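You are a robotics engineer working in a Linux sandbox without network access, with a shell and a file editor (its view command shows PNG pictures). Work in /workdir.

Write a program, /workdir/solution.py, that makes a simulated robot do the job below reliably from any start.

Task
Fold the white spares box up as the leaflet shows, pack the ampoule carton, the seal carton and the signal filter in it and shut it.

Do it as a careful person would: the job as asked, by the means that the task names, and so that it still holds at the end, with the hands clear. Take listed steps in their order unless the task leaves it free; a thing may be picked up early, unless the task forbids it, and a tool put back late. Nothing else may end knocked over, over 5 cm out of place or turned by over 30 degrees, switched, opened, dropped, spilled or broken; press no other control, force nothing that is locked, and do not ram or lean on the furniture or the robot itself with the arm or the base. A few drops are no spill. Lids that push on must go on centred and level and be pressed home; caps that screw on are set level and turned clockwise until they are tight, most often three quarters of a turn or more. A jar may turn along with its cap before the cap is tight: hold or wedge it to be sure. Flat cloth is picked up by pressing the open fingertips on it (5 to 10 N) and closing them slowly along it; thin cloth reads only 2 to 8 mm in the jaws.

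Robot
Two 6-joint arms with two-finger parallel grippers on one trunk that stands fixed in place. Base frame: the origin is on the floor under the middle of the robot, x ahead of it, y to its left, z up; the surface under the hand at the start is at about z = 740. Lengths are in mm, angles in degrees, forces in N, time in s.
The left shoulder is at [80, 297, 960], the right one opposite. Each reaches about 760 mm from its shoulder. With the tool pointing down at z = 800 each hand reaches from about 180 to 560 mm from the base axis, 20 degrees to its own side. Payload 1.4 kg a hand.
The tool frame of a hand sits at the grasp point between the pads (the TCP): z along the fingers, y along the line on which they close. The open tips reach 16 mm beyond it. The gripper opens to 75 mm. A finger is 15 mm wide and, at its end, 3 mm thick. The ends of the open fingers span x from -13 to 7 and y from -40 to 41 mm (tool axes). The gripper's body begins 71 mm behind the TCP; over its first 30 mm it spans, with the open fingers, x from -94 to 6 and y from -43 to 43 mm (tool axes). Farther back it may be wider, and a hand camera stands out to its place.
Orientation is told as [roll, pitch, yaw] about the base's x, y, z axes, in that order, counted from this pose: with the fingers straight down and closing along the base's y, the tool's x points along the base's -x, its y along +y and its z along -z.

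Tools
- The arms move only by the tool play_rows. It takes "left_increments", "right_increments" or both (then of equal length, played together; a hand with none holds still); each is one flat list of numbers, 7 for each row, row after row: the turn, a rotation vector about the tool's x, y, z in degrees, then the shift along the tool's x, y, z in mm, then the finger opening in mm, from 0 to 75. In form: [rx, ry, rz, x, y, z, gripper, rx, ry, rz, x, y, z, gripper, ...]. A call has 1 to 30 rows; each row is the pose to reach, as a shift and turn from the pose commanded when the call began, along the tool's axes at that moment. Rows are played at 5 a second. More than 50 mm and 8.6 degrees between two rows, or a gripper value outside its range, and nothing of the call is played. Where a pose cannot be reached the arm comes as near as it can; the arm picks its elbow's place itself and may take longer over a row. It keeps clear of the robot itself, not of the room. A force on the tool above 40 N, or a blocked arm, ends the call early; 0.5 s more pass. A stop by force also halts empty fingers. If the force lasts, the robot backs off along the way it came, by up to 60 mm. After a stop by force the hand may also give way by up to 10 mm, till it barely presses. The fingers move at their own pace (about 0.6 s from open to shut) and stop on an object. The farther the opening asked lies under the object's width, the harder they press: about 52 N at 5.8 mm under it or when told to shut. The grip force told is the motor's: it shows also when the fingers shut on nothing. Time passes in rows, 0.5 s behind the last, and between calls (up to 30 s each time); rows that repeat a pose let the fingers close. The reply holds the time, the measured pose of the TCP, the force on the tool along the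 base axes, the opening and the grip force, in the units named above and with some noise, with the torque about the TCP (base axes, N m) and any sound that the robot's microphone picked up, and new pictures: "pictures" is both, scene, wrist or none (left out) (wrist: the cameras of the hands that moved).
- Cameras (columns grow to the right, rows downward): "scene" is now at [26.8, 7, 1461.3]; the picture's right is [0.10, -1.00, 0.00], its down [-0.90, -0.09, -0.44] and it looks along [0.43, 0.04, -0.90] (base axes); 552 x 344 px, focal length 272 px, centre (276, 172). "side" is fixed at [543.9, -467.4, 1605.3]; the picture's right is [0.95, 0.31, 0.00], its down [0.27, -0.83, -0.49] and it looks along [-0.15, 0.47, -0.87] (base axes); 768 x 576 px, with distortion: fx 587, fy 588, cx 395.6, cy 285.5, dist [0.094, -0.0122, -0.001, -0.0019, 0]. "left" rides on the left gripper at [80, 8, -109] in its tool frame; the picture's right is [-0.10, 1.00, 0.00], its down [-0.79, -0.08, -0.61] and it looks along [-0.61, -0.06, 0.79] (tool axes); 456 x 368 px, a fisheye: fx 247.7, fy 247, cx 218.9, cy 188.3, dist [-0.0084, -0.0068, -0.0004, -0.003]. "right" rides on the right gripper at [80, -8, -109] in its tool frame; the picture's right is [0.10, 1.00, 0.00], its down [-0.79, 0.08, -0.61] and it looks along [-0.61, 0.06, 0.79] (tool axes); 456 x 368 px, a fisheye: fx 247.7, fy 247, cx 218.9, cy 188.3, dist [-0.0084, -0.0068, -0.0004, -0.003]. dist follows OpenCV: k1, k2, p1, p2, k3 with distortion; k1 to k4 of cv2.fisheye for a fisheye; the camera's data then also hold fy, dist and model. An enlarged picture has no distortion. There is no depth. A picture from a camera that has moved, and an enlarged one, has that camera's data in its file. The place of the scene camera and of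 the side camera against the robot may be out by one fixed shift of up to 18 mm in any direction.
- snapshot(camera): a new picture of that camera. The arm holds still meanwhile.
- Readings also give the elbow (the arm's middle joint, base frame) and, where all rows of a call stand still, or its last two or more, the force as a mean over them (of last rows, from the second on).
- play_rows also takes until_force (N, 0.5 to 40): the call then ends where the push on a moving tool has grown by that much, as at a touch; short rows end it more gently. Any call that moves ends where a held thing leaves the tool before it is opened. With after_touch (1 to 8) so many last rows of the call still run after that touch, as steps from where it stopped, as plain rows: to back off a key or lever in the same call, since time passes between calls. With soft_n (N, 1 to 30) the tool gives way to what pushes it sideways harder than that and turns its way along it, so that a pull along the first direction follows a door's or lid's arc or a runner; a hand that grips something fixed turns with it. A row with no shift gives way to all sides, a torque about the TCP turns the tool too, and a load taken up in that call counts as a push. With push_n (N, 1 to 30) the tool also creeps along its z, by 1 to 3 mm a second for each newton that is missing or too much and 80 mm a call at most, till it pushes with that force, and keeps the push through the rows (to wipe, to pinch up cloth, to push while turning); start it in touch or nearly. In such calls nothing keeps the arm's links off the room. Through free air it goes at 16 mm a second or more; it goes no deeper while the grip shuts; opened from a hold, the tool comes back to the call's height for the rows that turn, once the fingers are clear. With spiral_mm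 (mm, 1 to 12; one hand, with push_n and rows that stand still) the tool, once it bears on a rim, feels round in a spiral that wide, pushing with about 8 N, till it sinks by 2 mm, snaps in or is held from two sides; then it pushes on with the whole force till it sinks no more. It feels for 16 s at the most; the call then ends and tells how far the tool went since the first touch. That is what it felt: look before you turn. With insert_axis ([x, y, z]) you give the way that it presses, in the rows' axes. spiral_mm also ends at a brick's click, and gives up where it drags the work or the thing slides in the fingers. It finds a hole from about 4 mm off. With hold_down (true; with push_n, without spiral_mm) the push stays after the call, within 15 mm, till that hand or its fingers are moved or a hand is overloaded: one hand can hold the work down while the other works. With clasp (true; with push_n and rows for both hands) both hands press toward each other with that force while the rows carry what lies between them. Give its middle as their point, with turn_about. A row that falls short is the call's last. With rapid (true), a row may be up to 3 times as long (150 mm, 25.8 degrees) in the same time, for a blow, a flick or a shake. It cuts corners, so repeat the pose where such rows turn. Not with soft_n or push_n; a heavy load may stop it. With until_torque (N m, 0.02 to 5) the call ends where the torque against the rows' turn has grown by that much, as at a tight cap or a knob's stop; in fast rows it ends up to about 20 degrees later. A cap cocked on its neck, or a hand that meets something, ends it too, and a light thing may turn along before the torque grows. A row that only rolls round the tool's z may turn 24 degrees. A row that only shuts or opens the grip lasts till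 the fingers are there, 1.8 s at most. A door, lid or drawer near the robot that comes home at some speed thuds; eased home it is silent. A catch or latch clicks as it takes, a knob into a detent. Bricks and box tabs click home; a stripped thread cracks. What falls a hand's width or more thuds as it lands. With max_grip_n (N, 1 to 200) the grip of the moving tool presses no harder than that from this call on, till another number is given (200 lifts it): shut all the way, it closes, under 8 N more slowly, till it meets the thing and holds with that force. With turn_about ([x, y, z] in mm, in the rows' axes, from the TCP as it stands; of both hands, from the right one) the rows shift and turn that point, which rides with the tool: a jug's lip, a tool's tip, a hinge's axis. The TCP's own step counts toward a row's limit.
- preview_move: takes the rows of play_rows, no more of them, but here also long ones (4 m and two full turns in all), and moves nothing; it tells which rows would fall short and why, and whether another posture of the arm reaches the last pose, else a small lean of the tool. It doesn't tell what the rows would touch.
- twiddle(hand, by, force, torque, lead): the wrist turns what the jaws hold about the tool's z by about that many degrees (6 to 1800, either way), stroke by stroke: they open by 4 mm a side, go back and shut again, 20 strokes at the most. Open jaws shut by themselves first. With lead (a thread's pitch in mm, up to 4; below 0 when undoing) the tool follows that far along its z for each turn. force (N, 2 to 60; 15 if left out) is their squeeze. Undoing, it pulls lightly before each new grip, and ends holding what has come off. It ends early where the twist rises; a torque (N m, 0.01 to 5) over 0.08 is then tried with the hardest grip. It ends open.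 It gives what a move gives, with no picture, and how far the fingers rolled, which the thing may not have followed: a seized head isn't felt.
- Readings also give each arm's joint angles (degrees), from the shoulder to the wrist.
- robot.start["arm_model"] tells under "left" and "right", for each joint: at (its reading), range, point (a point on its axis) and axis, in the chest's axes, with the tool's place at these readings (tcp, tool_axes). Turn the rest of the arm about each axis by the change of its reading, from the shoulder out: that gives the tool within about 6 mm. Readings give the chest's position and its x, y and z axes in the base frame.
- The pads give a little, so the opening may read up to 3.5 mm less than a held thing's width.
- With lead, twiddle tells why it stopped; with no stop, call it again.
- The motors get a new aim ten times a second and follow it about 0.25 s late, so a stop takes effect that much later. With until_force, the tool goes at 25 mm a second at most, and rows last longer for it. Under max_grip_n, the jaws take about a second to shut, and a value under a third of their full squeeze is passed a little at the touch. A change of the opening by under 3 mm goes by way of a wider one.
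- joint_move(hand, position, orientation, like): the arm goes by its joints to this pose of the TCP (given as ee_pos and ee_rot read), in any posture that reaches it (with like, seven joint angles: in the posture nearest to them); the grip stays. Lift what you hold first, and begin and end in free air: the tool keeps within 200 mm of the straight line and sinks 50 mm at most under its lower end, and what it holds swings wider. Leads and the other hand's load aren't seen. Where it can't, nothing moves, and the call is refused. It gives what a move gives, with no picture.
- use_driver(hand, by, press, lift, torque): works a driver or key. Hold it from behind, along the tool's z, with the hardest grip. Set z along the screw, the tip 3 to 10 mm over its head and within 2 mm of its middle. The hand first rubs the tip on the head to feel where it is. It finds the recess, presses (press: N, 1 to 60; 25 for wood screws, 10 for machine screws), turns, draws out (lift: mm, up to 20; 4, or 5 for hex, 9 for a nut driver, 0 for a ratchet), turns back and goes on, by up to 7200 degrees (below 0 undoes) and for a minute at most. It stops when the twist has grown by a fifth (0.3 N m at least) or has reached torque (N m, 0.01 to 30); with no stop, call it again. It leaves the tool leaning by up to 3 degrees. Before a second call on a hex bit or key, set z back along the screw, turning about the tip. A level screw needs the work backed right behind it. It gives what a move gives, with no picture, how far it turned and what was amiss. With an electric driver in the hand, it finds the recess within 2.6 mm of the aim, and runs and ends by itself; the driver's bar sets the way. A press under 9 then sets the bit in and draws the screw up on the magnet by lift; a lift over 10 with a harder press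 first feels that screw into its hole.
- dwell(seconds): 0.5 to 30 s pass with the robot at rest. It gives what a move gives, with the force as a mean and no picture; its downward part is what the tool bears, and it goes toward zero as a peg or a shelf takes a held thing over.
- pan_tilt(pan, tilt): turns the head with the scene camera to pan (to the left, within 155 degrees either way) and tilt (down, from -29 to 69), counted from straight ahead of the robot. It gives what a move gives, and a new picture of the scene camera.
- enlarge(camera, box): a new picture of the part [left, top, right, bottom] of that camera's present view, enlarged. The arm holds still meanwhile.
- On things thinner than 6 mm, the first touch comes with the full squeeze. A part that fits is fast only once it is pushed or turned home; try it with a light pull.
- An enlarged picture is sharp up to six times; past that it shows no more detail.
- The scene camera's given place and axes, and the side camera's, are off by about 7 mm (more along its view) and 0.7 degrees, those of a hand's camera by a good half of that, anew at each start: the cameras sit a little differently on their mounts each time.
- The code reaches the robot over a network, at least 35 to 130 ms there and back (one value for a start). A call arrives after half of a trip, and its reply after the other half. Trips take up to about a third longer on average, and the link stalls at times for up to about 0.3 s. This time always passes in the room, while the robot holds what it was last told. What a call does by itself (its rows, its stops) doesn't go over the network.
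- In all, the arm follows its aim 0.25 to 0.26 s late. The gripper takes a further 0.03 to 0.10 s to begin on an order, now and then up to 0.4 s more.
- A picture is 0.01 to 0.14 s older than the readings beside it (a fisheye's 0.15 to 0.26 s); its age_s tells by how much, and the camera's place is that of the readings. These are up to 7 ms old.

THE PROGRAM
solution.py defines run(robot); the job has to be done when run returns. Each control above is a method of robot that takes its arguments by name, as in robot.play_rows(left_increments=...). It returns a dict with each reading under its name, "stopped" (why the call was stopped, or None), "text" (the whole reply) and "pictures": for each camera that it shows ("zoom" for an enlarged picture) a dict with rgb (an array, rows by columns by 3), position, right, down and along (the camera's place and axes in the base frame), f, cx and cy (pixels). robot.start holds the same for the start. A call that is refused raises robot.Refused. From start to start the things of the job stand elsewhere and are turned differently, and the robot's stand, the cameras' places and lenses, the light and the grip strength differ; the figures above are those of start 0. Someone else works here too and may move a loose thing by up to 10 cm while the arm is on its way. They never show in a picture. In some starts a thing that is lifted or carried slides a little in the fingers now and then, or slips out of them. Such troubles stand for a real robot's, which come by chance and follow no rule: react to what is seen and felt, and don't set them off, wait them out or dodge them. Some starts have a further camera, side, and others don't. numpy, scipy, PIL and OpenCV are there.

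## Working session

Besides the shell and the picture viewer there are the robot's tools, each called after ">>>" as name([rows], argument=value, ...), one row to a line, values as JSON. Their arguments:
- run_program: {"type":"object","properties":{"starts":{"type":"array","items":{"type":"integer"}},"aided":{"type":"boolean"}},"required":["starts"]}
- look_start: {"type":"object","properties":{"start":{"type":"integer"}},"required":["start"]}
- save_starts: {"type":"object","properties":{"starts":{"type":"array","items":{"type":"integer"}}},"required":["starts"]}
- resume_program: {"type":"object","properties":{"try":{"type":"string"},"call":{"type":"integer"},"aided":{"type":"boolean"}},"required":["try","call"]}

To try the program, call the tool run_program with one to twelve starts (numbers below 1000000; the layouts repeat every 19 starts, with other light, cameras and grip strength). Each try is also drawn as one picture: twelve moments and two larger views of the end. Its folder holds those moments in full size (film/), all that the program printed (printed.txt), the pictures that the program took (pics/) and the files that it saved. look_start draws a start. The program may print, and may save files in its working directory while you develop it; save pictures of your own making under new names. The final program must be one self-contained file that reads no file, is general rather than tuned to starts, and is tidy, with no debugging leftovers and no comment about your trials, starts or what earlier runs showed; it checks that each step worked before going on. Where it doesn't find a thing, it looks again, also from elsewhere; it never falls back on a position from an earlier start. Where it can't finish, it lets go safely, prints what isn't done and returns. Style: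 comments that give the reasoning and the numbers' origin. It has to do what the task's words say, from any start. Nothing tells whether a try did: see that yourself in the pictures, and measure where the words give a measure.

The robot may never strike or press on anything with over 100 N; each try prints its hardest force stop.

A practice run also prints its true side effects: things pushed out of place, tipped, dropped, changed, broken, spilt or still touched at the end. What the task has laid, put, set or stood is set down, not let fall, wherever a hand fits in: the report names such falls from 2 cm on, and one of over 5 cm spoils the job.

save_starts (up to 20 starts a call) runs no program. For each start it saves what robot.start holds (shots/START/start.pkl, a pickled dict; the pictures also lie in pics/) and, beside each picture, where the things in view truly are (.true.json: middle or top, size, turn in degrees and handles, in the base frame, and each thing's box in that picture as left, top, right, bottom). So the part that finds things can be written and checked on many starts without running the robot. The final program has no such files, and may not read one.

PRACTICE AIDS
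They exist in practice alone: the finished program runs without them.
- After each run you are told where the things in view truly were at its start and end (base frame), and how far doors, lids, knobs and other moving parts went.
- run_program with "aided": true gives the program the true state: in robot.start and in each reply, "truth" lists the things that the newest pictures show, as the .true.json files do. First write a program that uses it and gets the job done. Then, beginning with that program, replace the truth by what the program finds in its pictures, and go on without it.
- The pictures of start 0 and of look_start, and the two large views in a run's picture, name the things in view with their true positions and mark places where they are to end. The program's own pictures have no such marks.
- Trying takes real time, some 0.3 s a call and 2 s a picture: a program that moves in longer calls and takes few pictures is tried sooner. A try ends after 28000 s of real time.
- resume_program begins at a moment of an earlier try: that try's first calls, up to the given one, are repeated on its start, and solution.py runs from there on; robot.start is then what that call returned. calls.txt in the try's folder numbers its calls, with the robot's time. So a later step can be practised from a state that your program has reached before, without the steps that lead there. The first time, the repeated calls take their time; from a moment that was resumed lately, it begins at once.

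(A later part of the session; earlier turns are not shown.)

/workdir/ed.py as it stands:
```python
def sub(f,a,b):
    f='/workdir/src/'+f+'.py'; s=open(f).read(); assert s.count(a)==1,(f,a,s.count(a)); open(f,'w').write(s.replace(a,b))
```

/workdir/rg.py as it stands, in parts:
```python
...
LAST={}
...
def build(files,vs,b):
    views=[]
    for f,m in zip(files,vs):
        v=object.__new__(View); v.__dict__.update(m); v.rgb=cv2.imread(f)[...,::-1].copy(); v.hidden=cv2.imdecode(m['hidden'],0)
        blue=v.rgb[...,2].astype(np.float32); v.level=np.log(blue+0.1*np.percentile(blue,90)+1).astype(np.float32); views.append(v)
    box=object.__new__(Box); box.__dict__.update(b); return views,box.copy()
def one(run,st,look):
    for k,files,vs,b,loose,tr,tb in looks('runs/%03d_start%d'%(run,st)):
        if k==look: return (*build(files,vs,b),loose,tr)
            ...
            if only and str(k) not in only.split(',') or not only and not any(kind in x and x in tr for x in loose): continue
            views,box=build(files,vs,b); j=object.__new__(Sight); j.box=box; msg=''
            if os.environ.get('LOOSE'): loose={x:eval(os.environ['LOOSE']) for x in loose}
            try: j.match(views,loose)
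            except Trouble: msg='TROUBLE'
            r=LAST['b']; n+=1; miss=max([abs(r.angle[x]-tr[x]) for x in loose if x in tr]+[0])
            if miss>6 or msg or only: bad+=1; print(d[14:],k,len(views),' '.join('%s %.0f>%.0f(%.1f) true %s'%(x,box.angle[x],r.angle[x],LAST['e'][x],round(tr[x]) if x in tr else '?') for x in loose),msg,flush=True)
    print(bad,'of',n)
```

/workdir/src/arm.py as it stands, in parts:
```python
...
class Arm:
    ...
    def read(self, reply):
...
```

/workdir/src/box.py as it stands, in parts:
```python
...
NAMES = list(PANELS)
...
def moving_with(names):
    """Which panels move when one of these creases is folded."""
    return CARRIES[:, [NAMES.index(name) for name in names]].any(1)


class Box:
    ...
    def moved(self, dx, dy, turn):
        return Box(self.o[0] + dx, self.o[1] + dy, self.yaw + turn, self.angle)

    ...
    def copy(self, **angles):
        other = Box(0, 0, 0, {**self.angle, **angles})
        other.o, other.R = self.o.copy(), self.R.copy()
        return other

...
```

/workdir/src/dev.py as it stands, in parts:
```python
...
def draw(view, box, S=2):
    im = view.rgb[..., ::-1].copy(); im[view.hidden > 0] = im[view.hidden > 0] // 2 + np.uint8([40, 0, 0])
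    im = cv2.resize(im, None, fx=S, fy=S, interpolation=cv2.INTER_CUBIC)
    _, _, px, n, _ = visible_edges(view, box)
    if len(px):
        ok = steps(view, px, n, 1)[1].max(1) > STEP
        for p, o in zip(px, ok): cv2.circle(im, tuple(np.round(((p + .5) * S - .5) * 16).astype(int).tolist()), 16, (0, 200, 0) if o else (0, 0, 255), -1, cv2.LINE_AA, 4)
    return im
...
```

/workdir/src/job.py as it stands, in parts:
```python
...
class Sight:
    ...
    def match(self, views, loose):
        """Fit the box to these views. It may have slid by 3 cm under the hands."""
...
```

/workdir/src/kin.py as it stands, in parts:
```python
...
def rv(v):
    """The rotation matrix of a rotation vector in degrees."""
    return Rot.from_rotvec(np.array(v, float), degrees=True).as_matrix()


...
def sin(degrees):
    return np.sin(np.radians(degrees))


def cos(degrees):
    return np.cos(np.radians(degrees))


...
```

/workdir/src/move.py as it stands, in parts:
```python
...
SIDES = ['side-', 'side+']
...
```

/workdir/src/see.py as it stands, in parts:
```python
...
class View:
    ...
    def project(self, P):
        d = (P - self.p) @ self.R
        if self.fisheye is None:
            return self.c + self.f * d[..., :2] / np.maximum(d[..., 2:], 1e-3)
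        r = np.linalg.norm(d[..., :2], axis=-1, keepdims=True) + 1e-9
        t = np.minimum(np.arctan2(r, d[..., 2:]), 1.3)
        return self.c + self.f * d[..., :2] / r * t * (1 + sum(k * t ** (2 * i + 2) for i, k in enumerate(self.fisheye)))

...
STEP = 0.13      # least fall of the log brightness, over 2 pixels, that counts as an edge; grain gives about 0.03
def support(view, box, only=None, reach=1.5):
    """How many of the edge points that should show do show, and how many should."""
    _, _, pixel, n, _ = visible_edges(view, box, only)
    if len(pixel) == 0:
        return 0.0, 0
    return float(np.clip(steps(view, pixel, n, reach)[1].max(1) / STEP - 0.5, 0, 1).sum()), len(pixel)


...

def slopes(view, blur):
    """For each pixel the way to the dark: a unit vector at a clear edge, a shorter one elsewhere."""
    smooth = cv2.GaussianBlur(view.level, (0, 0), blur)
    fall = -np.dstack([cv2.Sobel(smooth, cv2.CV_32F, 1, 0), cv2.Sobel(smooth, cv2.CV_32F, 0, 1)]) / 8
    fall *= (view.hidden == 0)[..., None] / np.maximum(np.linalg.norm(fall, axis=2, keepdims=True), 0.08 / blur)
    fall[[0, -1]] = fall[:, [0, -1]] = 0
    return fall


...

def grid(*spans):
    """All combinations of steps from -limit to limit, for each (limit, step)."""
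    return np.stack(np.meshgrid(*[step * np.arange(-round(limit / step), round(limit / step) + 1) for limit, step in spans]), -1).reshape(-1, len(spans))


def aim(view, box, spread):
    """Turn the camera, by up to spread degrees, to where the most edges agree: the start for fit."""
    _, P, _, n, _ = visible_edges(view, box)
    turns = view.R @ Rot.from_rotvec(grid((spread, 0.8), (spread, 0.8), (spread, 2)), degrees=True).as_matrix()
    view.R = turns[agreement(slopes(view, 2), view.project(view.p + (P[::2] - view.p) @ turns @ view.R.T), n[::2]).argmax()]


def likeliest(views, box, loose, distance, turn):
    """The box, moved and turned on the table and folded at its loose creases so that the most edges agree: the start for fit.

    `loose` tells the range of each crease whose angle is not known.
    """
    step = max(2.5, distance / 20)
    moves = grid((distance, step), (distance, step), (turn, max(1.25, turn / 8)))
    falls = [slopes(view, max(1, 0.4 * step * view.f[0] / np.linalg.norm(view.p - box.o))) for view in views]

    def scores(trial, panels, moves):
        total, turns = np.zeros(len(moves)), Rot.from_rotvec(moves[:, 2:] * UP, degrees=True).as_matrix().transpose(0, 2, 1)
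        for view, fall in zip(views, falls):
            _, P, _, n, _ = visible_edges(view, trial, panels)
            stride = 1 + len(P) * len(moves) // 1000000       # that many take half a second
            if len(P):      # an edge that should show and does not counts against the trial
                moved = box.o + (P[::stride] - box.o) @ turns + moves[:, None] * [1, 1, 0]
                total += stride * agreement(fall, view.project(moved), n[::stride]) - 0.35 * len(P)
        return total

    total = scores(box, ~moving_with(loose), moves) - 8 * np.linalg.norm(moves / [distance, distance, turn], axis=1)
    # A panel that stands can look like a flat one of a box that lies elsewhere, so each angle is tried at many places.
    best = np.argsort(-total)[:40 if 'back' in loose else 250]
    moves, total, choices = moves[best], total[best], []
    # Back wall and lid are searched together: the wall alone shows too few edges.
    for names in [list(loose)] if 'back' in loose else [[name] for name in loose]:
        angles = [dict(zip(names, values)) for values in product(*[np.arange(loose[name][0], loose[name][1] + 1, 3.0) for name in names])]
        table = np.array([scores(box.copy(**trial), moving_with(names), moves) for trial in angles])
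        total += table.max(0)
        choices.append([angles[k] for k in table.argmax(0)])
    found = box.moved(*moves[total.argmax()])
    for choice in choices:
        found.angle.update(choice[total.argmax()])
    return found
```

```bash
cd /workdir && nproc && cat src/dev.py ld.py && (time python3 rg.py 57) 2>&1 | tail -50
```

```text
< truncated: earlier output is in /tmp/bash_jobs.1000/9e67944212a5/stdout >
 keep(job, views, loose):
    with open('views.pkl', 'ab') as f:
        pickle.dump((Count.pics + 1, job.rig.robot.n, [{**{k: x for k, x in v.__dict__.items() if k not in ('level', 'rgb', 'hidden')}, 'hidden': cv2.imencode('.png', v.hidden)[1]} for v in views], job.box.__dict__, dict(loose), {k: Count.truth[v]['now'] for k, v in LONG.items() if v in Count.truth}, Count.truth.get('white spares box')), f)
def seen(b, views, error):
    Count.pics += 1
    ims = [draw(v, b) for v in views]; ims = [cv2.resize(i, (i.shape[1] * 600 // i.shape[0], 600), interpolation=cv2.INTER_AREA) for i in ims]
    cv2.imwrite('fit%03d.jpg' % Count.pics, np.hstack(ims))
    log('  look%d' % Count.pics, *['%d/%d' % support(v, b, reach=1) for v in views], b.o - [0, 0, TABLE], 'y%.1f' % b.yaw, ' '.join('%s=%.0f' % (SHORT[k], a) + ('?' if error[k] > 2 else '') for k, a in b.angle.items() if abs(a) >= 1), '  TRUE', T())
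def zoom(job, P, w=110, cam='scene'):
    c = job.rig.robot.snapshot(camera=cam)['pictures'][cam]; v = View(c); (u, r), w = v.project(np.array(P, float)), 2 * w * c['f'] / np.linalg.norm(P - v.p)
    job.rig.robot.enlarge(camera=cam, box=[int(u - w), int(r - w * .62), int(u + w), int(r + w * .62)]); job.rig.call('dwell', seconds=.5)
def plain(o):
    if isinstance(o, (list, tuple)): return type(o)(plain(x) for x in o)
    if isinstance(o, dict): return {k: plain(x) for k, x in o.items()}
    if type(o).__name__ in globals() and isinstance(globals()[type(o).__name__], type) and hasattr(o, '__dict__'):
        return {'__c': type(o).__name__, **{k: plain(x) for k, x in o.__dict__.items() if k != 'robot' and not isinstance(x, Count)}}
    return o
def unplain(o):
    if isinstance(o, (list, tuple)): return type(o)(unplain(x) for x in o)
    if isinstance(o, dict):
        d = {k: unplain(x) for k, x in o.items() if k != '__c'}
        if '__c' not in o: return d
        x = object.__new__(globals()[o['__c']]); x.__dict__.update(d); return x
    return o
def mark(job, name):
    with open('mark_%s.pkl' % name, 'wb') as f: pickle.dump(dict(n=job.rig.robot.n, t=Count.clock, job=plain(job)), f)
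    log('MARK', name, job.rig.robot.n, Count.clock)
STAGES = 'prepare raise_sides turn_ears_in roll_front crease_lid raise_back pack shut'.split()
def run(robot):
    import traceback
    robot = Count(robot); skip = None
    if RESUME:
        skip, d = min([(r[0], pickle.loads(base64.b64decode(r[1]))) for r in RESUME], key=lambda r: abs(r[1]['t'] - robot.start['clock']))
        robot.n = d['n']; job = unplain(d['job']); job.rig.robot = robot; job.wary = 0
        if abs(robot.start['clock'] - d.get('t', robot.start['clock'])) > 1.5:
            for a in job.rig.arms: a.read(robot.start); a.sent, a.in_step, a.goal = a.told, False, Pose(a.p, a.R, a.gap)
    else: job = Job(robot)
    try:
        for f in STAGES:
            if skip and f != skip: continue
            if not skip: mark(job, f)
            skip = None
            getattr(job, f)()
            if f in LAST.split(','): break
        mark(job, 'end')
    except Exception as e:
        log(traceback.format_exc()[-900:]); print('FAILED', f, repr(e)[:100])
    with suppress(Trouble): job.stand_clear()
    if job.box: job.scene_view(job.box(0, 0, 30), 420)
    log('END', 't%.0f' % Count.clock, T())
    if QUIET:
        job.rig.call('pan_tilt', pan=150, tilt=-29)
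        for a in job.rig.arms: job.rig.travel(a, Pose(np.array([120, a.side * 640., 1000]), tool_axes([0, a.side, -.1], UP), 75), 0)
import os; os.environ['SRC']='job move fold steps'
exec(open('/workdir/lib.py').read())
def unplain(o):
    if isinstance(o, (list, tuple)): return type(o)(unplain(x) for x in o)
    if isinstance(o, dict):
        d = {k: unplain(x) for k, x in o.items() if k != '__c'}
        if '__c' not in o: return d
        x = object.__new__(globals()[o['__c']]); x.__dict__.update(d); return x
    return o
def load(n,m): return unplain(pickle.load(open(glob.glob('runs/%03d_*'%n)[0]+'/mark_%s.pkl'%m,'rb'))['job'])
Still running in the background as job /tmp/bash_jobs.1000/9e67944212a5 (pid 6758).
```

```bash
cd /workdir; nproc; J=/tmp/bash_jobs.1000/9e67944212a5; cat $J/rc 2>/dev/null; tail -40 $J/stdout | cut -c1-200 | grep -v '^ \|^def \|^import\|^exec\|^STAGES'; ps aux | grep rg.py | head -3
```

```text
2
0
16 21 3 front ear- 0>3(0.6) true -11 
16 33 3 wing+ 0>26(2.4) true 0 
16 72 3 back 90>86(1.8) true ? lid 73>86(6.0) true 94 
16 73 3 back 86>94(1.0) true ? lid 86>86(1.0) true 94 
16 74 3 lid 68>87(1.1) true 94 
16 75 3 back 91>81(0.8) true ? lid 87>103(0.8) true 94 
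19 29 3 back ear+ 0>30(6.0) true -12 
19 30 3 back ear+ 30>84(6.0) true -10 
2 42 3 side- 82>69(0.7) true 88 
2 43 3 side- 69>69(0.7) true 95 
2 44 3 side- 69>69(0.7) true 96 
2 45 3 side- 69>69(0.7) true 96 
2 46 3 side- 69>69(0.8) true 96 
2 47 3 side- 69>69(0.7) true 96 
2 48 3 side- 69>69(0.8) true 96 
2 54 3 front ear- 0>91(0.7) true -44 
2 57 3 back ear- 0>45(6.0) true -44 
2 58 3 back ear- 45>1(0.7) true -44 
2 60 3 back ear+ -13>-35(3.7) true 91 
2 61 3 back ear- 1>42(6.0) true -44 
2 62 3 back ear- 42>1(0.7) true -44 
2 64 3 back ear- 1>42(6.0) true -44 
2 65 3 back ear- 42>1(0.7) true -44 
2 66 3 back ear- 1>45(6.0) true -44 
2 67 3 back ear- 45>99(5.9) true -44 
28 13 3 side- 81>57(1.1) true 87 
28 14 3 side- 57>57(1.1) true 88 
28 15 3 side- 57>56(1.1) true 88 
28 16 3 side- 56>56(1.0) true 88 
28 74 3 back 90>98(2.7) true ? lid 79>95(3.1) true 58 
3 43 3 back ear- 0>45(6.0) true -11 
3 47 3 back ear- -10>45(6.0) true -11 
3 49 3 back ear- -9>48(6.0) true -11 
3 51 3 back ear- -9>42(5.9) true -11 
3 53 3 back ear- -10>42(6.0) true -11 
37 of 374

real	10m2.339s
user	10m43.545s
sys	0m12.467s
agent     6793  0.0  0.0   4320  2656 ?        S    19:18   0:00 grep rg.py
```

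```bash
cd /workdir && cp -r src old/src_057 && python3 - <<'E'
from ed import sub
s=open('src/see.py').read()
a=s.index('def slopes(view, blur):'); b=s.index('def grid(*spans):')
s=s[:a]+'''WAYS = np.column_stack([cos(np.arange(16) * 22.5), sin(np.arange(16) * 22.5)])


def evidence(view, reach):
    """For each of 16 ways to the dark, and each pixel: 1 on a clear edge across that way, a half at reach pixels from it."""
    def shifted(image, by):
        return cv2.warpAffine(image, np.c_[np.eye(2), -by], image.shape[::-1], borderMode=cv2.BORDER_REPLICATE)

    levels = [sum(shifted(view.level, k * n[::-1] * [-1, 1]) for k in (-2, 0, 2)) / 3 for n in WAYS]
    falls = np.array([shifted(level, -n) - shifted(level, n) for level, n in zip(levels, WAYS)])
    edges = np.clip(falls / STEP - 0.5, 0, 1) * (falls / np.maximum(falls.max(0), 1e-6)) ** 4 * (view.hidden == 0)
    edges[:, [0, -1]] = edges[:, :, [0, -1]] = 0
    offsets = np.linspace(-1.3, 1.3, 2 * int(min(reach, 5) * 1.3) + 3)
    maps = np.array([np.max([(1 - s * s / 2) * shifted(edge, np.round(s * reach * n)) for s in offsets], 0) for edge, n in zip(edges, WAYS)])
    maps[:, [0, -1]] = maps[:, :, [0, -1]] = 0
    return maps


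def agreement(maps, pixel, n):
    """For each set of edge points, how many of them lie near an edge of the picture that runs their way."""
    x, y = np.moveaxis((pixel + 0.5).clip(0, np.subtract(maps.shape[:0:-1], 1)).astype(int), -1, 0)
    return maps[(n @ WAYS.T).argmax(1), y, x].sum(1)


'''+s[b:]
s=s.replace("agreement(slopes(view, 2), view.project","agreement(evidence(view, 3), view.project")
s=s.replace("""    falls = [slopes(view, max(1, 0.4 * step * view.f[0] / np.linalg.norm(view.p - box.o))) for view in views]
""","""    maps = [evidence(view, max(TUNE[0], (TUNE[1] * step + TUNE[2] * view.doubt[0]) * view.f[0] / np.linalg.norm(view.p - box.o))) for view in views]
""").replace("for view, fall in zip(views, falls):","for view, edges in zip(views, maps):").replace("agreement(fall, view.project(moved), n[::stride]) - 0.35 * len(P)","agreement(edges, view.project(moved), n[::stride]) - TUNE[3] * len(P)")
s+="TUNE = [2, 0.8, 0.7, 0.45]  # DEV\n"
open('src/see.py','w').write(s)
r=open('rg.py').read()
r=r.replace("    bad=n=0\n","""    bad=n=0
    if os.environ.get('TUNE'): TUNE[:]=eval(os.environ['TUNE'])
    HARD={'16':'21 33 72 73 74 75','19':'29 30','2':'42 43 47 54 57 58 60 62 67','28':'13 14 74','3':'43 47'} if os.environ.get('HARD') else None
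""").replace("            views,box=build(files,vs,b); j=","            if HARD and str(k) not in HARD.get(d[14:],'').split(): continue\n            if os.environ.get('EVERY') and (k+int(d[14:]))%int(os.environ['EVERY'].split(',')[0])!=int(os.environ['EVERY'].split(',')[1]): continue\n            views,box=build(files,vs,b); j=").replace("if miss>6 or msg or only:","if miss>6 or msg or only or HARD:")
open('rg.py','w').write(r)
E
export OMP_NUM_THREADS=1 OPENBLAS_NUM_THREADS=1; time HARD=1 python3 rg.py 57
```

```text
16 21 3 front ear- 0>-12(0.8) true -11 
16 33 3 wing+ 0>-1(1.9) true 0 
16 72 3 back 90>86(1.0) true ? lid 73>91(1.6) true 94 
16 73 3 back 86>94(1.0) true ? lid 86>86(1.0) true 94 
16 74 3 lid 68>87(1.1) true 94 
16 75 3 back 91>86(1.7) true ? lid 87>99(3.9) true 94 
19 29 3 back ear+ 0>-11(0.8) true -12 
19 30 3 back ear+ 30>-8(0.6) true -10 
2 42 3 side- 82>87(0.5) true 88 
2 43 3 side- 69>69(0.7) true 95 
2 47 3 side- 69>69(0.7) true 96 
2 54 3 front ear- 0>109(1.7) true -44 
2 57 3 back ear- 0>-43(0.9) true -44 
2 58 3 back ear- 45>-42(0.8) true -44 
2 60 3 back ear+ -13>90(0.4) true 91 
2 62 3 back ear- 42>-42(0.7) true -44 
2 67 3 back ear- 45>-42(0.7) true -44 
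28 13 3 side- 81>57(1.1) true 87 
28 14 3 side- 57>57(1.1) true 88 
28 74 3 back 90>57(3.7) true ? lid 79>37(4.6) true 58 
3 43 3 back ear- 0>-10(0.7) true -11 
3 47 3 back ear- -10>-11(0.9) true -11 
22 of 22
real	1m20.407s
user	1m22.760s
sys	0m3.503s
```

```bash
cd /workdir && cat src/fold.py && cat > rv.py <<'E'
# python3 rv.py RUN START:LOOK ... -> pics/a.png with the fitted model
import sys; A=sys.argv[1:]; __name__='x'; exec(open('rg.py').read())
rows=[]
for a in A[1:]:
    st,lk=map(int,a.split(':')); views,box,loose,tr=one(int(A[0]),st,lk); j=object.__new__(Sight); j.box=box
    if os.environ.get('LOOSE'): loose={x:eval(os.environ['LOOSE']) for x in loose}
    with suppress(Trouble): j.match(views,loose)
    b=LAST['b']; print(a,loose,{k:(round(box.angle[k]),round(v),round(tr.get(k,-999))) for k,v in b.angle.items() if abs(v)>1},[support(v,b,reach=1) for v in views],np.round(b.o-box.o,1),round(b.yaw-box.yaw,1))
    ims=[draw(v,b) for v in views]; H=int(os.environ.get('H',420)); rows.append(np.hstack([cv2.resize(i,(i.shape[1]*H//i.shape[0],H),interpolation=cv2.INTER_AREA) for i in ims]))
W=max(r.shape[1] for r in rows); cv2.imwrite('pics/a.png',np.vstack([np.pad(r,((0,0),(0,W-r.shape[1]),(0,0))) for r in rows]))
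E
export OMP_NUM_THREADS=1; python3 rv.py 57 28:13 2:54 28:74
```

```text
# ---------------------------------------------------------------- folding a panel that lies on the table
def panel_length(name):
    _, at, way, outline = PANELS[name]
    return max(np.dot(np.subtract(corner, at), way) for corner in outline)


class Astride:
    """Poses of a hand that stands astride a crease: one fingertip on the parent panel, the other beyond the panel."""

    def __init__(self, box, name, along, turned):
        _, at, way, _ = PANELS[name]
        self.inward = -box.R @ [*way, 0]
        self.normal = box.R[:, 2]
        self.axis = np.cross(self.normal, self.inward)
        self.crease = box(*at, 0) + along * self.axis
        self.upright = tool_axes(-self.normal, turned * self.axis)
        self.inner = np.sign(self.upright[:, 1] @ self.inward)

    def pose(self, place, height, lean, gap, press=0, shove=0, share=0, outer=False, twist=0):
        """The inner fingertip's back (or the outer one's pad) at this distance inside the crease and this height.

        The hand leans inward, presses down and shoves inward; `share` of that goes through the outer fingertip.
        """
        at = [0, self.inner * (-gap / 2 if outer else gap / 2 + 3), 16]
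        R = rv(twist * self.normal) @ rv(lean * self.axis) @ self.upright
        pose = touching(self.crease + place * self.inward + height * self.normal, R, gap, at, shove * self.inward - press * UP)
        return pose.but(at=np.array([0, self.inner * (gap / 2 + 1.5) * (1 - 2 * share), 16]))

    def measured(self, arm, outer=False):
        d = arm.point([0, self.inner * (-arm.gap / 2 if outer else arm.gap / 2 + 3), 16]) - self.crease
        return d @ self.inward, d @ self.normal, np.degrees(np.arcsin(-arm.R[:, 2] @ self.inward))


def squeeze_gap(length, place, lean, angle):
    """The gap at which the outer finger holds a panel at this angle, the inner fingertip's back standing at `place`."""
    inner = place * cos(lean) - 3 * sin(lean) - 3
    if angle - lean < 90:       # the pad bears on the panel's edge
        return inner + length * cos(angle - lean) + 1.5 * sin(lean) + 1.5 * sin(angle - lean)
    return ((place - 3 * cos(lean)) * sin(angle) + 3 * sin(lean) * cos(angle) + 1.5 * cos(angle) + 1.5) / sin(angle - lean)


class Creaser(Mover):
    def land(self, arm, astride, place, lean, press, share=0):
        """Set the open hand down, the inner fingertip at this place. Tells where it got to."""
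        rig = self.rig
        rig.must(arm, astride.pose(place, 14, lean, 75), astride.pose(place, 9, lean, 75), speed=60)
        rig.settle(arm)
        rig.must(arm, astride.pose(place, CARD, lean, 75), astride.pose(place, CARD, lean, 75, 6, 0, share),
                 astride.pose(place, CARD, lean, 75, press, 0, share), speed=40)
        arm.trim = np.zeros(3)
        state(self, 'land %.1f' % place, arm, astride, self.name)  # DEV
        return astride.measured(arm)[0]

    def pinch(self, arm, astride, name, squeeze):
        """Land astride a low panel and close on its edge, by steps so that the jaws do not strike it."""
        length, now = panel_length(name), self.box.angle[name]
        # At -2.3 degrees the outer fingertip is on the table while the inner one is on the card.
        lean, share = (-2.5, 0.4) if now < 5 else (-1, 0)
        place = self.land(arm, astride, (67.5 if now < 3 else 70.5) - length * cos(now), lean, 26, share)
        # A step ends at most 4 mm past the edge; with more, the limit on the squeeze makes it waver and the edge slips.
        # The outer fingertip sticks to the table as if it had met the edge; twisting the hand a little frees it.
        twists = (6, 0, -6, 0) if share else (0.1, -0.1, 0)
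        for gap in min(71.5, squeeze_gap(length, place, lean, now) + 2) - 3.2 * np.arange(6):
            self.rig.play({arm: [astride.pose(place, CARD, lean, gap, 26, 3, 0.8 * share, twist=t) for t in twists]}, max_grip_n=squeeze)
            state(self, ' shut %.1f' % gap, arm, astride, name)  # DEV
            if arm.grip > 5:
                return place, lean
        if now < 30:        # a steeper panel gives way instead
            raise Trouble('the jaws found no edge')
        return place, lean

    def prise(self, arm, astride, name, firmness):
        """Raise a panel that lies flat or nearly so: pinch its edge against the parent panel and lean the hand over.

        The edge meets the pad too squarely to slide on it, so friction lifts it, and the fingers only keep hold of it.
        """
        length, now = panel_length(name), self.box.angle[name]
        place, first = self.pinch(arm, astride, name, 15)
        depth = length * sin(now - first) - place * sin(first)
        leans = np.linspace(first, 29, 23)
        gaps = np.array([squeeze_gap(length, place, lean, lean + np.degrees(np.arcsin((depth + place * sin(lean)) / length))) for lean in leans])
        # The jaws keep ahead of the edge, the less so the more the press itself, acting askew, closes them.
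        gaps = np.minimum.accumulate(np.minimum(arm.gap + gaps - gaps[0] - firmness * np.interp(leans, [0, 12, 30], [2.8, 2.2, 1]), arm.goal.gap))
        if not self.rig.play({arm: [astride.pose(place, CARD, lean, gap, 28 - lean / 5, 5) for lean, gap in zip(leans[1:], gaps[1:])]}):
            raise Trouble('the pinch was stopped')
        state(self, ' roll %.1f' % arm.goal.gap, arm, astride, name)  # DEV

    def coax(self, arm, astride, name):
        """Raise a panel that stands a little: pinch it and twist the hand to and fro about the inner fingertip.

        While the pad slides along the edge, friction no longer keeps the edge from climbing it.
        """
        length, now = panel_length(name), self.box.angle[name]
        place, lean = self.pinch(arm, astride, name, 12)
        upright = arm.gap - length * (cos(now) - cos(85))
        for _ in range(8):
            gap = max(upright - 3, arm.gap - (7 if arm.grip > 5 else 10))
            rows = [astride.pose(place, CARD, lean, arm.gap, 25, 3, twist=13 * t).but(gap=gap) for t in (0.5, 1, 0.5, 0, -0.5, -1, -0.5, 0)]
            if not self.rig.play({arm: rows}):
                raise Trouble('the pinch was stopped')
            state(self, ' twist %.1f' % gap, arm, astride, name)  # DEV
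            if arm.gap < upright:
                break

    def let_go(self, arm, astride):
        """Open by steps with the inner fingertip still down, so that the spring of the card cannot throw the blank."""
        place, _, lean = astride.measured(arm)
        opening = [astride.pose(place, CARD, lean, min(75, arm.gap + more), press) for more, press in ((8, 16), (20, 14), (35, 12), (75, 8))]
        self.rig.play({arm: opening + self.rig.line(opening[-1], astride.pose(place, CARD, 8, 75, 8), astride.pose(place, 12, 4, 75))},
                      max_grip_n=200)

    def fold_on(self, arm, astride, name, angle):
        """Fold a panel that is already raised farther, to this angle if it goes."""
        rig, length, now = self.rig, panel_length(name), self.box.angle[name]
        place = self.land(arm, astride, min(length + 8, 74 - length * cos(now) - 1.5 * sin(now)), 1, 22)
        poses = [arm.goal]
        for fold in np.arange(now, angle + 0.5):
            # From 120 degrees on the outer fingertip rides on the panel, at three quarters of its length.
            ridden = np.degrees(np.arctan2(0.75 * length * sin(fold), place - 3 + 0.75 * length * cos(fold)))
            lean = min(np.clip((fold - 80) * 0.65, 2, 33), ridden)
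            gap = max(0, squeeze_gap(length, place, lean, fold) - 1.5)
            pose = astride.pose(place, CARD, lean, gap, 24 - lean / 5, np.interp(fold, [now, now + 30, 140], [2, 5, 3]),
                                np.interp(fold, [70, 130, 170], [0, 0.35, 0.85]))
            if gap < poses[-1].gap - 3.2:
                poses.append(pose)
        rows = rig.line(*poses, pose.but(gap=poses[-1].gap), spin=30)
        if not rig.play({arm: rows + rows[-1:] * 3}, max_grip_n=30):
            raise Trouble('the fold was stopped')
        if name in SIDES:       # their ears keep them from being folded far, but a crease also sets with time
            rig.call('dwell', seconds=12)
        state(self, ' fold %.0f gap %.1f' % (angle, arm.goal.gap), arm, astride, name)  # DEV

    def crease_options(self, name):
        """Which hand, where along the crease, and which way round. The hand on that end of the box comes first."""
        alongs = {'side': (0, -35, 35, -55, 55), 'wing': (0, -15, 15), 'flap': (0,)}[name[:4]]
        arms = self.rig.arms[::self.box.flip][::-1 if name in SIDES else 1]
        return [(name, arm, along, turned) for arm in arms for along in alongs for turned in (1, -1)]

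    @staticmethod
    def crease_poses(box, name, arm, along, turned):
        astride, length = Astride(box, name, along, turned), panel_length(name)
        yield arm, astride.pose(length + 5, CARD, 33, 5, 17, 3, 0.6)
        yield arm, astride.pose(66 - length, CARD, -2.5, 75, 25, 3, 0.4)
        yield arm, astride.pose(66 - length, CARD, 29, 55, 22, 5)
        for twist in (-13, 13):
            yield arm, astride.pose(74 - length, CARD, -1, 65, 25, 3, twist=twist)
        yield arm, astride.pose(15, 55, 0, 75)

    def crease(self, name, rest):
        """Fold a flat panel over so far that it springs back to rest at this angle: it keeps 0.6 of what exceeds 15 degrees."""
        over, options, option, idle = 15 + rest / 0.6, self.crease_options(name), None, 0
        self.name = name  # DEV
        for _ in range(20):
            if self.box.angle[name] > rest - 3:
                break
            # The pinches make the blank wander.
            if option is None or self.roomiest(partial(self.crease_poses, self.box), [option])[1] < -4 or self.fits(self.box) < -12:
                option = _, arm, along, turned = self.arrange(self.crease_poses, options)
                log('crease', name, arm.name, along, turned, 'room %.0f' % self.roomiest(partial(self.crease_poses, self.box), [option])[1])  # DEV
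                astride = Astride(self.box, name, along, turned)
                self.watch(self.rig.other(arm), astride.crease)
                self.fly(arm, astride.pose(15, 55, 0, 75))
                self.look(arm)
            now, astride = self.box.angle[name], Astride(self.box, name, along, turned)
            try:
                # Where a try brought nothing, the next goes another way about it.
                if now < (8 if idle % 2 else 13) or 13 <= now < 25 and idle % 2:
                    self.prise(arm, astride, name, (1, 0.65, 1.3)[idle % 3])
                elif now < 36:
                    self.coax(arm, astride, name)
                else:
                    self.fold_on(arm, astride, name, over)
                self.let_go(arm, astride)
            except Trouble:
                log('trouble')  # DEV
                self.withdraw(arm)
                option = None
            self.look(arm, {name: (0, 110)})
            idle = idle + 1 if self.box.angle[name] < min(now + 2.5, 36) else 0
            if idle % 4 == 3 and len(options) > 2:
                options, option = [other for other in options if other[1:] != (arm, along, turned)], None
            if now >= 0.7 * rest:
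                over = min(165 if name in SIDES else 175, over + (rest - self.box.angle[name]) / 0.6)

    def creases(self, names, rest):
        for name in names:
            self.attempt(partial(self.crease, name, rest), lambda: self.box.angle[name] > rest - 3, {name: (0, 110)}, tries=3)
28:13 {'side-': (0, 110)} {'side-': (81, 57, 87)} [(101.0, 134), (243.56927490234375, 260), (154.20095825195312, 198)] [ 2.5 -0.2  0.3] 0.3
2:54 {'front ear-': (-36, 120)} {'side-': (95, 89, -999), 'front ear-': (0, 109, -44), 'side+': (88, 88, -999)} [(143.0135498046875, 165), (134.1400146484375, 163), (289.7926940917969, 391)] [1.7 2.7 0.2] 0.1
28:74 {'back': (34, 91), 'lid': (8, 96)} {'front': (89, 90, 90), 'top': (83, 83, 80), 'inner': (99, 99, 99), 'back': (90, 57, -999), 'lid': (79, 37, 58), 'flap': (88, 88, 0), 'side-': (87, 85, 89), 'front ear-': (93, 93, 90), 'back ear-': (92, 92, -999), 'wing-': (94, 93, 94), 'side+': (92, 93, 89), 'front ear+': (93, 92, 90), 'back ear+': (92, 92, -999), 'wing+': (97, 97, 94)} [(123.6105728149414, 224), (104.25200653076172, 208), (243.99148559570312, 392)] [ 6.3  4.  -0.1] -0.2
```

View /workdir/pics/a.png

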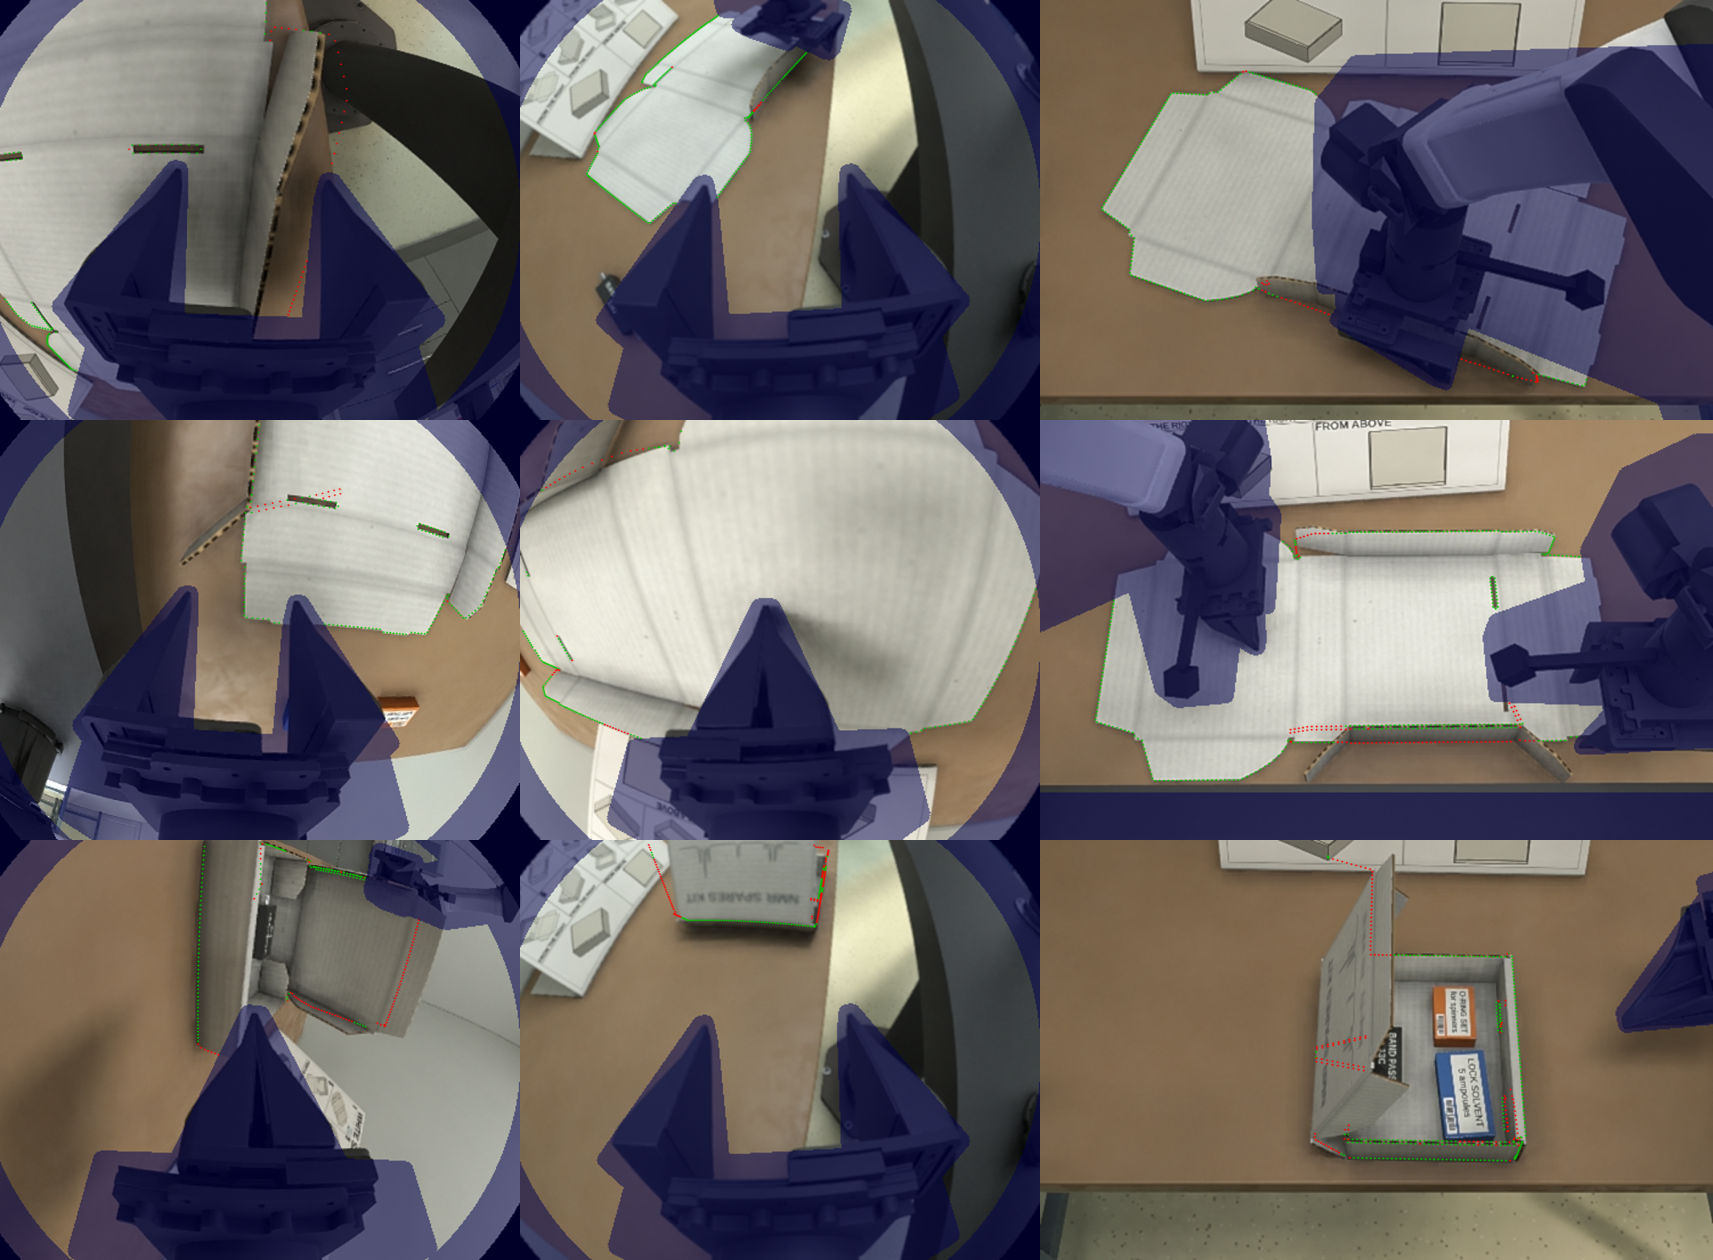

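```bash
cd /workdir && cat > t.py <<'E'
import sys; __name__='x'; exec(open('rg.py').read())
for st,lk in ((28,13),(2,43)):
    views,box,loose,tr=one(57,st,lk); j=object.__new__(Sight); j.box=box
    j.match(views,loose); b=j.box
    for ear in (0,-15):
      print(st,lk,'ear',ear,tr)
      for a in (57,69,81,87,90,96):
        t=b.copy(**{'side-':a,'front ear-':ear,'back ear-':ear})
        only=np.array([n=='side-' for n in NAMES])
        print(a,['%d/%d'%support(v,t,only,2) for v in views],['%d/%d'%support(v,t,moving_with(['front ear-','back ear-']),2) for v in views])
E
OMP_NUM_THREADS=1 python3 t.py; H=420 python3 rv.py 57 2:43
```

```text
28 13 ear 0 {'side-': 86.9, 'side+': 0.3, 'front ear-': -9.4, 'front ear+': 0.2, 'back ear-': -9.7, 'back ear+': 0.3, 'front': 0.2, 'top': -0.0, 'inner': -0.0, 'back': 0.0, 'wing-': 0.2}
57 ['0/13', '17/19', '0/9'] ['3/22', '14/21', '8/37']
69 ['0/21', '29/71', '12/26'] ['7/24', '19/55', '22/91']
81 ['0/20', '47/67', '7/17'] ['7/24', '27/55', '37/74']
87 ['18/19', '47/62', '12/14'] ['1/22', '17/55', '18/73']
90 ['0/19', '45/62', '7/13'] ['0/22', '13/55', '6/65']
96 ['0/20', '30/61', '5/7'] ['6/21', '0/42', '4/44']
28 13 ear -15 {'side-': 86.9, 'side+': 0.3, 'front ear-': -9.4, 'front ear+': 0.2, 'back ear-': -9.7, 'back ear+': 0.3, 'front': 0.2, 'top': -0.0, 'inner': -0.0, 'back': 0.0, 'wing-': 0.2}
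57 ['0/13', '17/19', '0/9'] ['7/33', '2/31', '4/64']
69 ['0/21', '29/71', '12/26'] ['5/33', '9/44', '18/81']
81 ['0/20', '47/67', '7/17'] ['6/33', '7/50', '8/92']
87 ['18/19', '47/62', '12/14'] ['17/33', '24/51', '41/94']
90 ['0/19', '45/62', '7/13'] ['15/32', '27/51', '44/94']
96 ['0/20', '30/61', '5/7'] ['7/32', '24/51', '19/86']
2 43 ear 0 {'side-': 95.1, 'side+': 88.3, 'front ear-': -39.8, 'back ear-': -39.9, 'back ear+': -13.1, 'front': 0.4, 'top': 0.2, 'inner': 0.2, 'back': 0.1, 'lid': -0.1, 'wing-': 0.1}
57 ['0/7', '0/16', '0/8'] ['1/22', '11/22', '5/44']
69 ['0/19', '15/16', '7/10'] ['0/22', '18/22', '17/37']
81 ['0/25', '25/65', '7/27'] ['1/22', '19/58', '31/87']
87 ['0/25', '36/66', '7/27'] ['1/22', '19/58', '22/73']
90 ['25/25', '59/65', '21/27'] ['1/22', '8/48', '18/72']
96 ['0/25', '59/66', '25/27'] ['8/19', '8/48', '13/57']
2 43 ear -15 {'side-': 95.1, 'side+': 88.3, 'front ear-': -39.8, 'back ear-': -39.9, 'back ear+': -13.1, 'front': 0.4, 'top': 0.2, 'inner': 0.2, 'back': 0.1, 'lid': -0.1, 'wing-': 0.1}
57 ['0/7', '0/16', '0/8'] ['2/34', '4/33', '10/64']
69 ['0/19', '15/16', '7/10'] ['1/33', '9/32', '11/68']
81 ['0/25', '25/61', '7/27'] ['1/32', '10/36', '25/86']
87 ['0/25', '36/66', '7/27'] ['2/32', '22/49', '25/90']
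90 ['25/25', '59/65', '21/27'] ['2/32', '20/50', '17/91']
96 ['0/25', '59/66', '25/27'] ['0/32', '17/53', '12/93']
2:43 {'side-': (0, 110)} {'side-': (69, 69, 95), 'side+': (90, 90, 88)} [(49.82105255126953, 108), (131.65911865234375, 137), (102.5952377319336, 133)] [ 3.   0.9 -0. ] -0.4
```

View /workdir/pics/a.png

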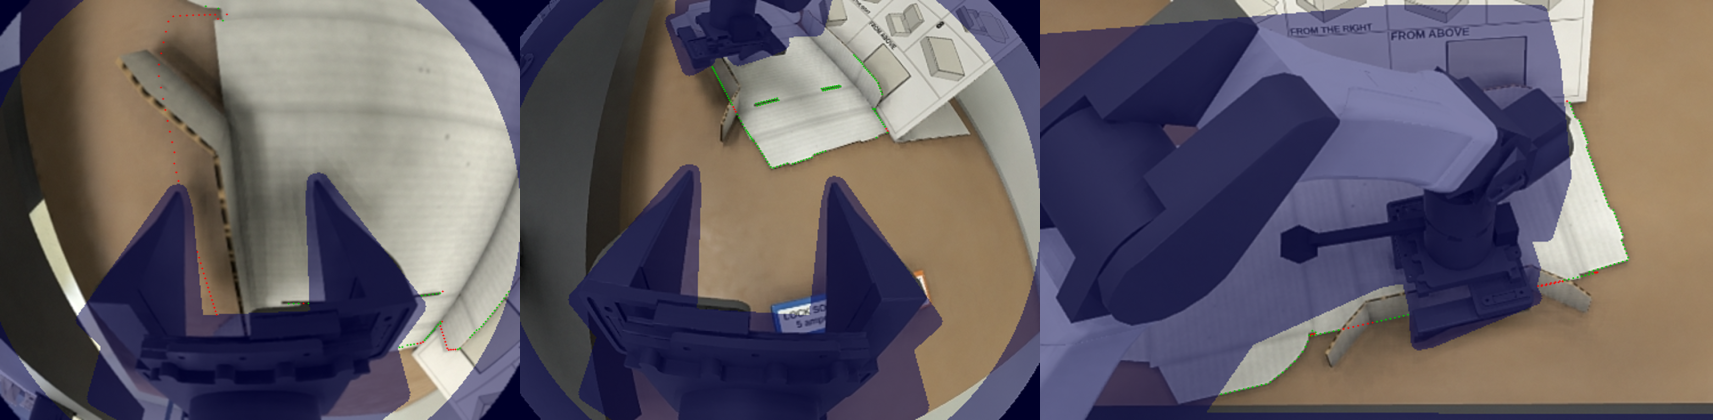

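```bash
cd /workdir && python3 - <<'E'
from ed import sub
sub('see','''    moves, total, choices = moves[best], total[best], []
    # Back wall and lid are searched together: the wall alone shows too few edges.
    for names in [list(loose)] if 'back' in loose else [[name] for name in loose]:
        angles = [dict(zip(names, values)) for values in product(*[np.arange(loose[name][0], loose[name][1] + 1, 3.0) for name in names])]
        table = np.array([scores(box.copy(**trial), moving_with(names), moves) for trial in angles])
        total += table.max(0)
        choices.append([angles[k] for k in table.argmax(0)])
    found = box.moved(*moves[total.argmax()])
''','''    moves, total, choices, found = moves[best], total[best], [], box.copy()
    # One crease after the other, but back wall and lid together: the wall alone shows too few edges.
    groups = [[name] for name in loose if name != 'lid' or 'back' not in loose]
    groups = [['back', 'lid'] if names == ['back'] else names for names in groups]
    for k, names in enumerate(groups):
        angles = [dict(zip(names, values)) for values in product(*[np.arange(loose[name][0], loose[name][1] + 1, 3.0) for name in names])]
        panels = moving_with(names) & ~moving_with(sum(groups[k + 1:], []))
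        # Where the pictures tell nothing, a crease stays as it was.
        table = np.array([scores(found.copy(**trial), panels, moves) - 0.04 * sum(abs(trial[name] - box.angle[name]) for name in names)
                          for trial in angles])
        total += table.max(0)
        choices.append([angles[k] for k in table.argmax(0)])
        found.angle.update(choices[-1][total.argmax()])
    found = box.moved(*moves[total.argmax()])
''')
r=open('rg.py').read()
r=r.replace("            try: j.match(views,loose)","            for s in SIDES:\n                if s in loose and tr.get(s,0)>60: loose={**loose,'front ear'+s[-1]:(-48,0),'back ear'+s[-1]:(-48,0)}\n            for s in loose:\n                if loose[s]==(-36,120): loose[s]=(-50,120)\n            try: j.match(views,loose)")
open('rg.py','w').write(r)
E
export OMP_NUM_THREADS=1 OPENBLAS_NUM_THREADS=1; (HARD=1 K=side python3 rg.py 57 > /tmp/a.txt &  K=side EVERY=4,0 python3 rg.py 57 > /tmp/b.txt; wait); cat /tmp/a.txt /tmp/b.txt; python3 rg.py 57 2:54
```

```text
2 42 3 side- 82>87(0.4) true 88 front ear- 0>-12(0.7) true -12 back ear- 0>-12(0.5) true -13 
2 43 3 side- 69>94(0.4) true 95 front ear- 0>-40(0.8) true -40 back ear- 0>-38(0.7) true -40 
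2 47 3 side- 69>95(0.4) true 96 front ear- 0>-45(0.8) true -45 back ear- 0>-43(0.8) true -45 
28 13 3 side- 81>86(0.4) true 87 front ear- 0>-10(0.4) true -9 back ear- 0>-9(0.7) true -10 
28 14 3 side- 57>88(0.3) true 88 front ear- 0>-12(0.4) true -11 back ear- 0>-11(0.7) true -12 
5 of 5
15 25 3 side- 78>87(0.5) true 88 front ear- 0>0(6.0) true -11 back ear- 0>-12(0.6) true -12 
28 24 3 side+ 19>26(2.2) true 36 
2 of 31
2 54 3 front ear- 0>106(1.4) true -44 
1 of 1
```

```bash
cd /workdir && ./sm 57 | cut -c1-420; grep -n "TROUBLE\|Trouble" runs/057_start15/log.txt | cut -c1-200
```

```text
2: prepare@0#0 raise_sid@160#119 t t t t t t t t turn_ears@865#530 roll_fron@1129#653 crease_li@1176#688 raise_bac@1459#884 pack@1509#905 shut@1592#960 end@1674#1000 END t1699 fe-=-68 fe+=90 fw=89 top=80 iw=99 fl=85 | 361 -71 741 y-1 t0
3: prepare@0#0 raise_sid@156#114 [left hand stopped on way] t turn_ears@649#424 END t959 fe-=89 | 363 -67 742 y9 t0
13: prepare@0#0 raise_sid@182#121 [left hand stopped on way] [left hand stopped on way] turn_ears@551#324 roll_fron@690#386 crease_li@742#424 t t t t t t raise_bac@1244#768 pack@1291#788 [signal filter not where] [signal filter not where] [signal filter not where] [signal filter not where] [signal filter not where] [signal filter not where] shut@1436#898 end@1517#935 END t1543 fe-=90 fe+=90 fw=90 top=81 iw=98 fl=85 |
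15: prepare@0#0 raise_sid@152#113 t t t t t turn_ears@513#345 roll_fron@668#420 crease_li@718#457 raise_bac@975#627 [left hand stopped on way] [box not where thought to be] [box not where thought to be] [box not where thought to be] END t1113 fe-=90 fe+=90 fw=90 top=78 iw=100 w-=93 fl=58 | 391 -105 741 y-2 t0
16: prepare@0#0 raise_sid@140#103 t turn_ears@403#263 roll_fron@550#337 crease_li@603#374 raise_bac@1096#685 pack@1164#719 [seal carton not where put] shut@1266#785 end@1537#906 END t1563 fe-=90 fw=90 top=80 iw=99 | 358 -39 741 y-3 t0
17: prepare@0#0 raise_sid@152#114 t turn_ears@478#313 roll_fron@623#388 crease_li@673#425 raise_bac@1042#670 pack@1149#720 [seal carton not where put] [signal filter not where] [signal filter not where] [signal filter not where] [signal filter not where] [signal filter not where] [signal filter not where] [signal filter not where] [signal filter not where] END t1295 fe-=90 fe+=90 fw=90 top=81 iw=98 fl=57 | 365 -84 74
19: prepare@0#0 raise_sid@160#114 t turn_ears@493#322 roll_fron@670#401 crease_li@718#437 raise_bac@1053#653 pack@1120#687 shut@1202#737 end@1284#778 END t1309 fe-=90 fe+=90 fw=90 top=80 iw=99 fl=86 | 363 68 741 y-176 t0
28: prepare@0#0 [ampoule carton not where put] raise_sid@142#111 turn_ears@659#386 roll_fron@794#448 crease_li@847#486 raise_bac@1167#695 pack@1212#715 shut@1291#765 end@1478#859 END t1503 fe-=90 fw=90 top=80 iw=99 | 390 -59 741 y-1 t0
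262:TROUBLE the left hand was stopped on its way s-=89 s+=89 be-=90 be+=90 fw=90 top=78 iw=100 bw=33 lid=10 w+=89 fl=58 | 391 -102 745 y-2 t2
269:TROUBLE the box is not where it was thought to be s+=89 fe+=90 be-=90 be+=90 fw=90 top=78 iw=100 bw=14 lid=4 w+=89 fl=58 | 391 -105 741 y-2 t0
275:TROUBLE the box is not where it was thought to be s-=89 s+=89 fe+=90 be-=90 be+=90 fw=90 top=78 iw=100 bw=14 lid=4 w+=89 | 391 -105 741 y-2 t0
281:TROUBLE the box is not where it was thought to be s-=89 s+=89 fe+=90 be-=90 be+=90 fw=90 top=78 iw=100 bw=14 lid=4 w+=89 | 391 -105 741 y-2 t0
291:    raise Trouble(reason)
292:<run_path>.Trouble: the box is not where it was thought to be
```

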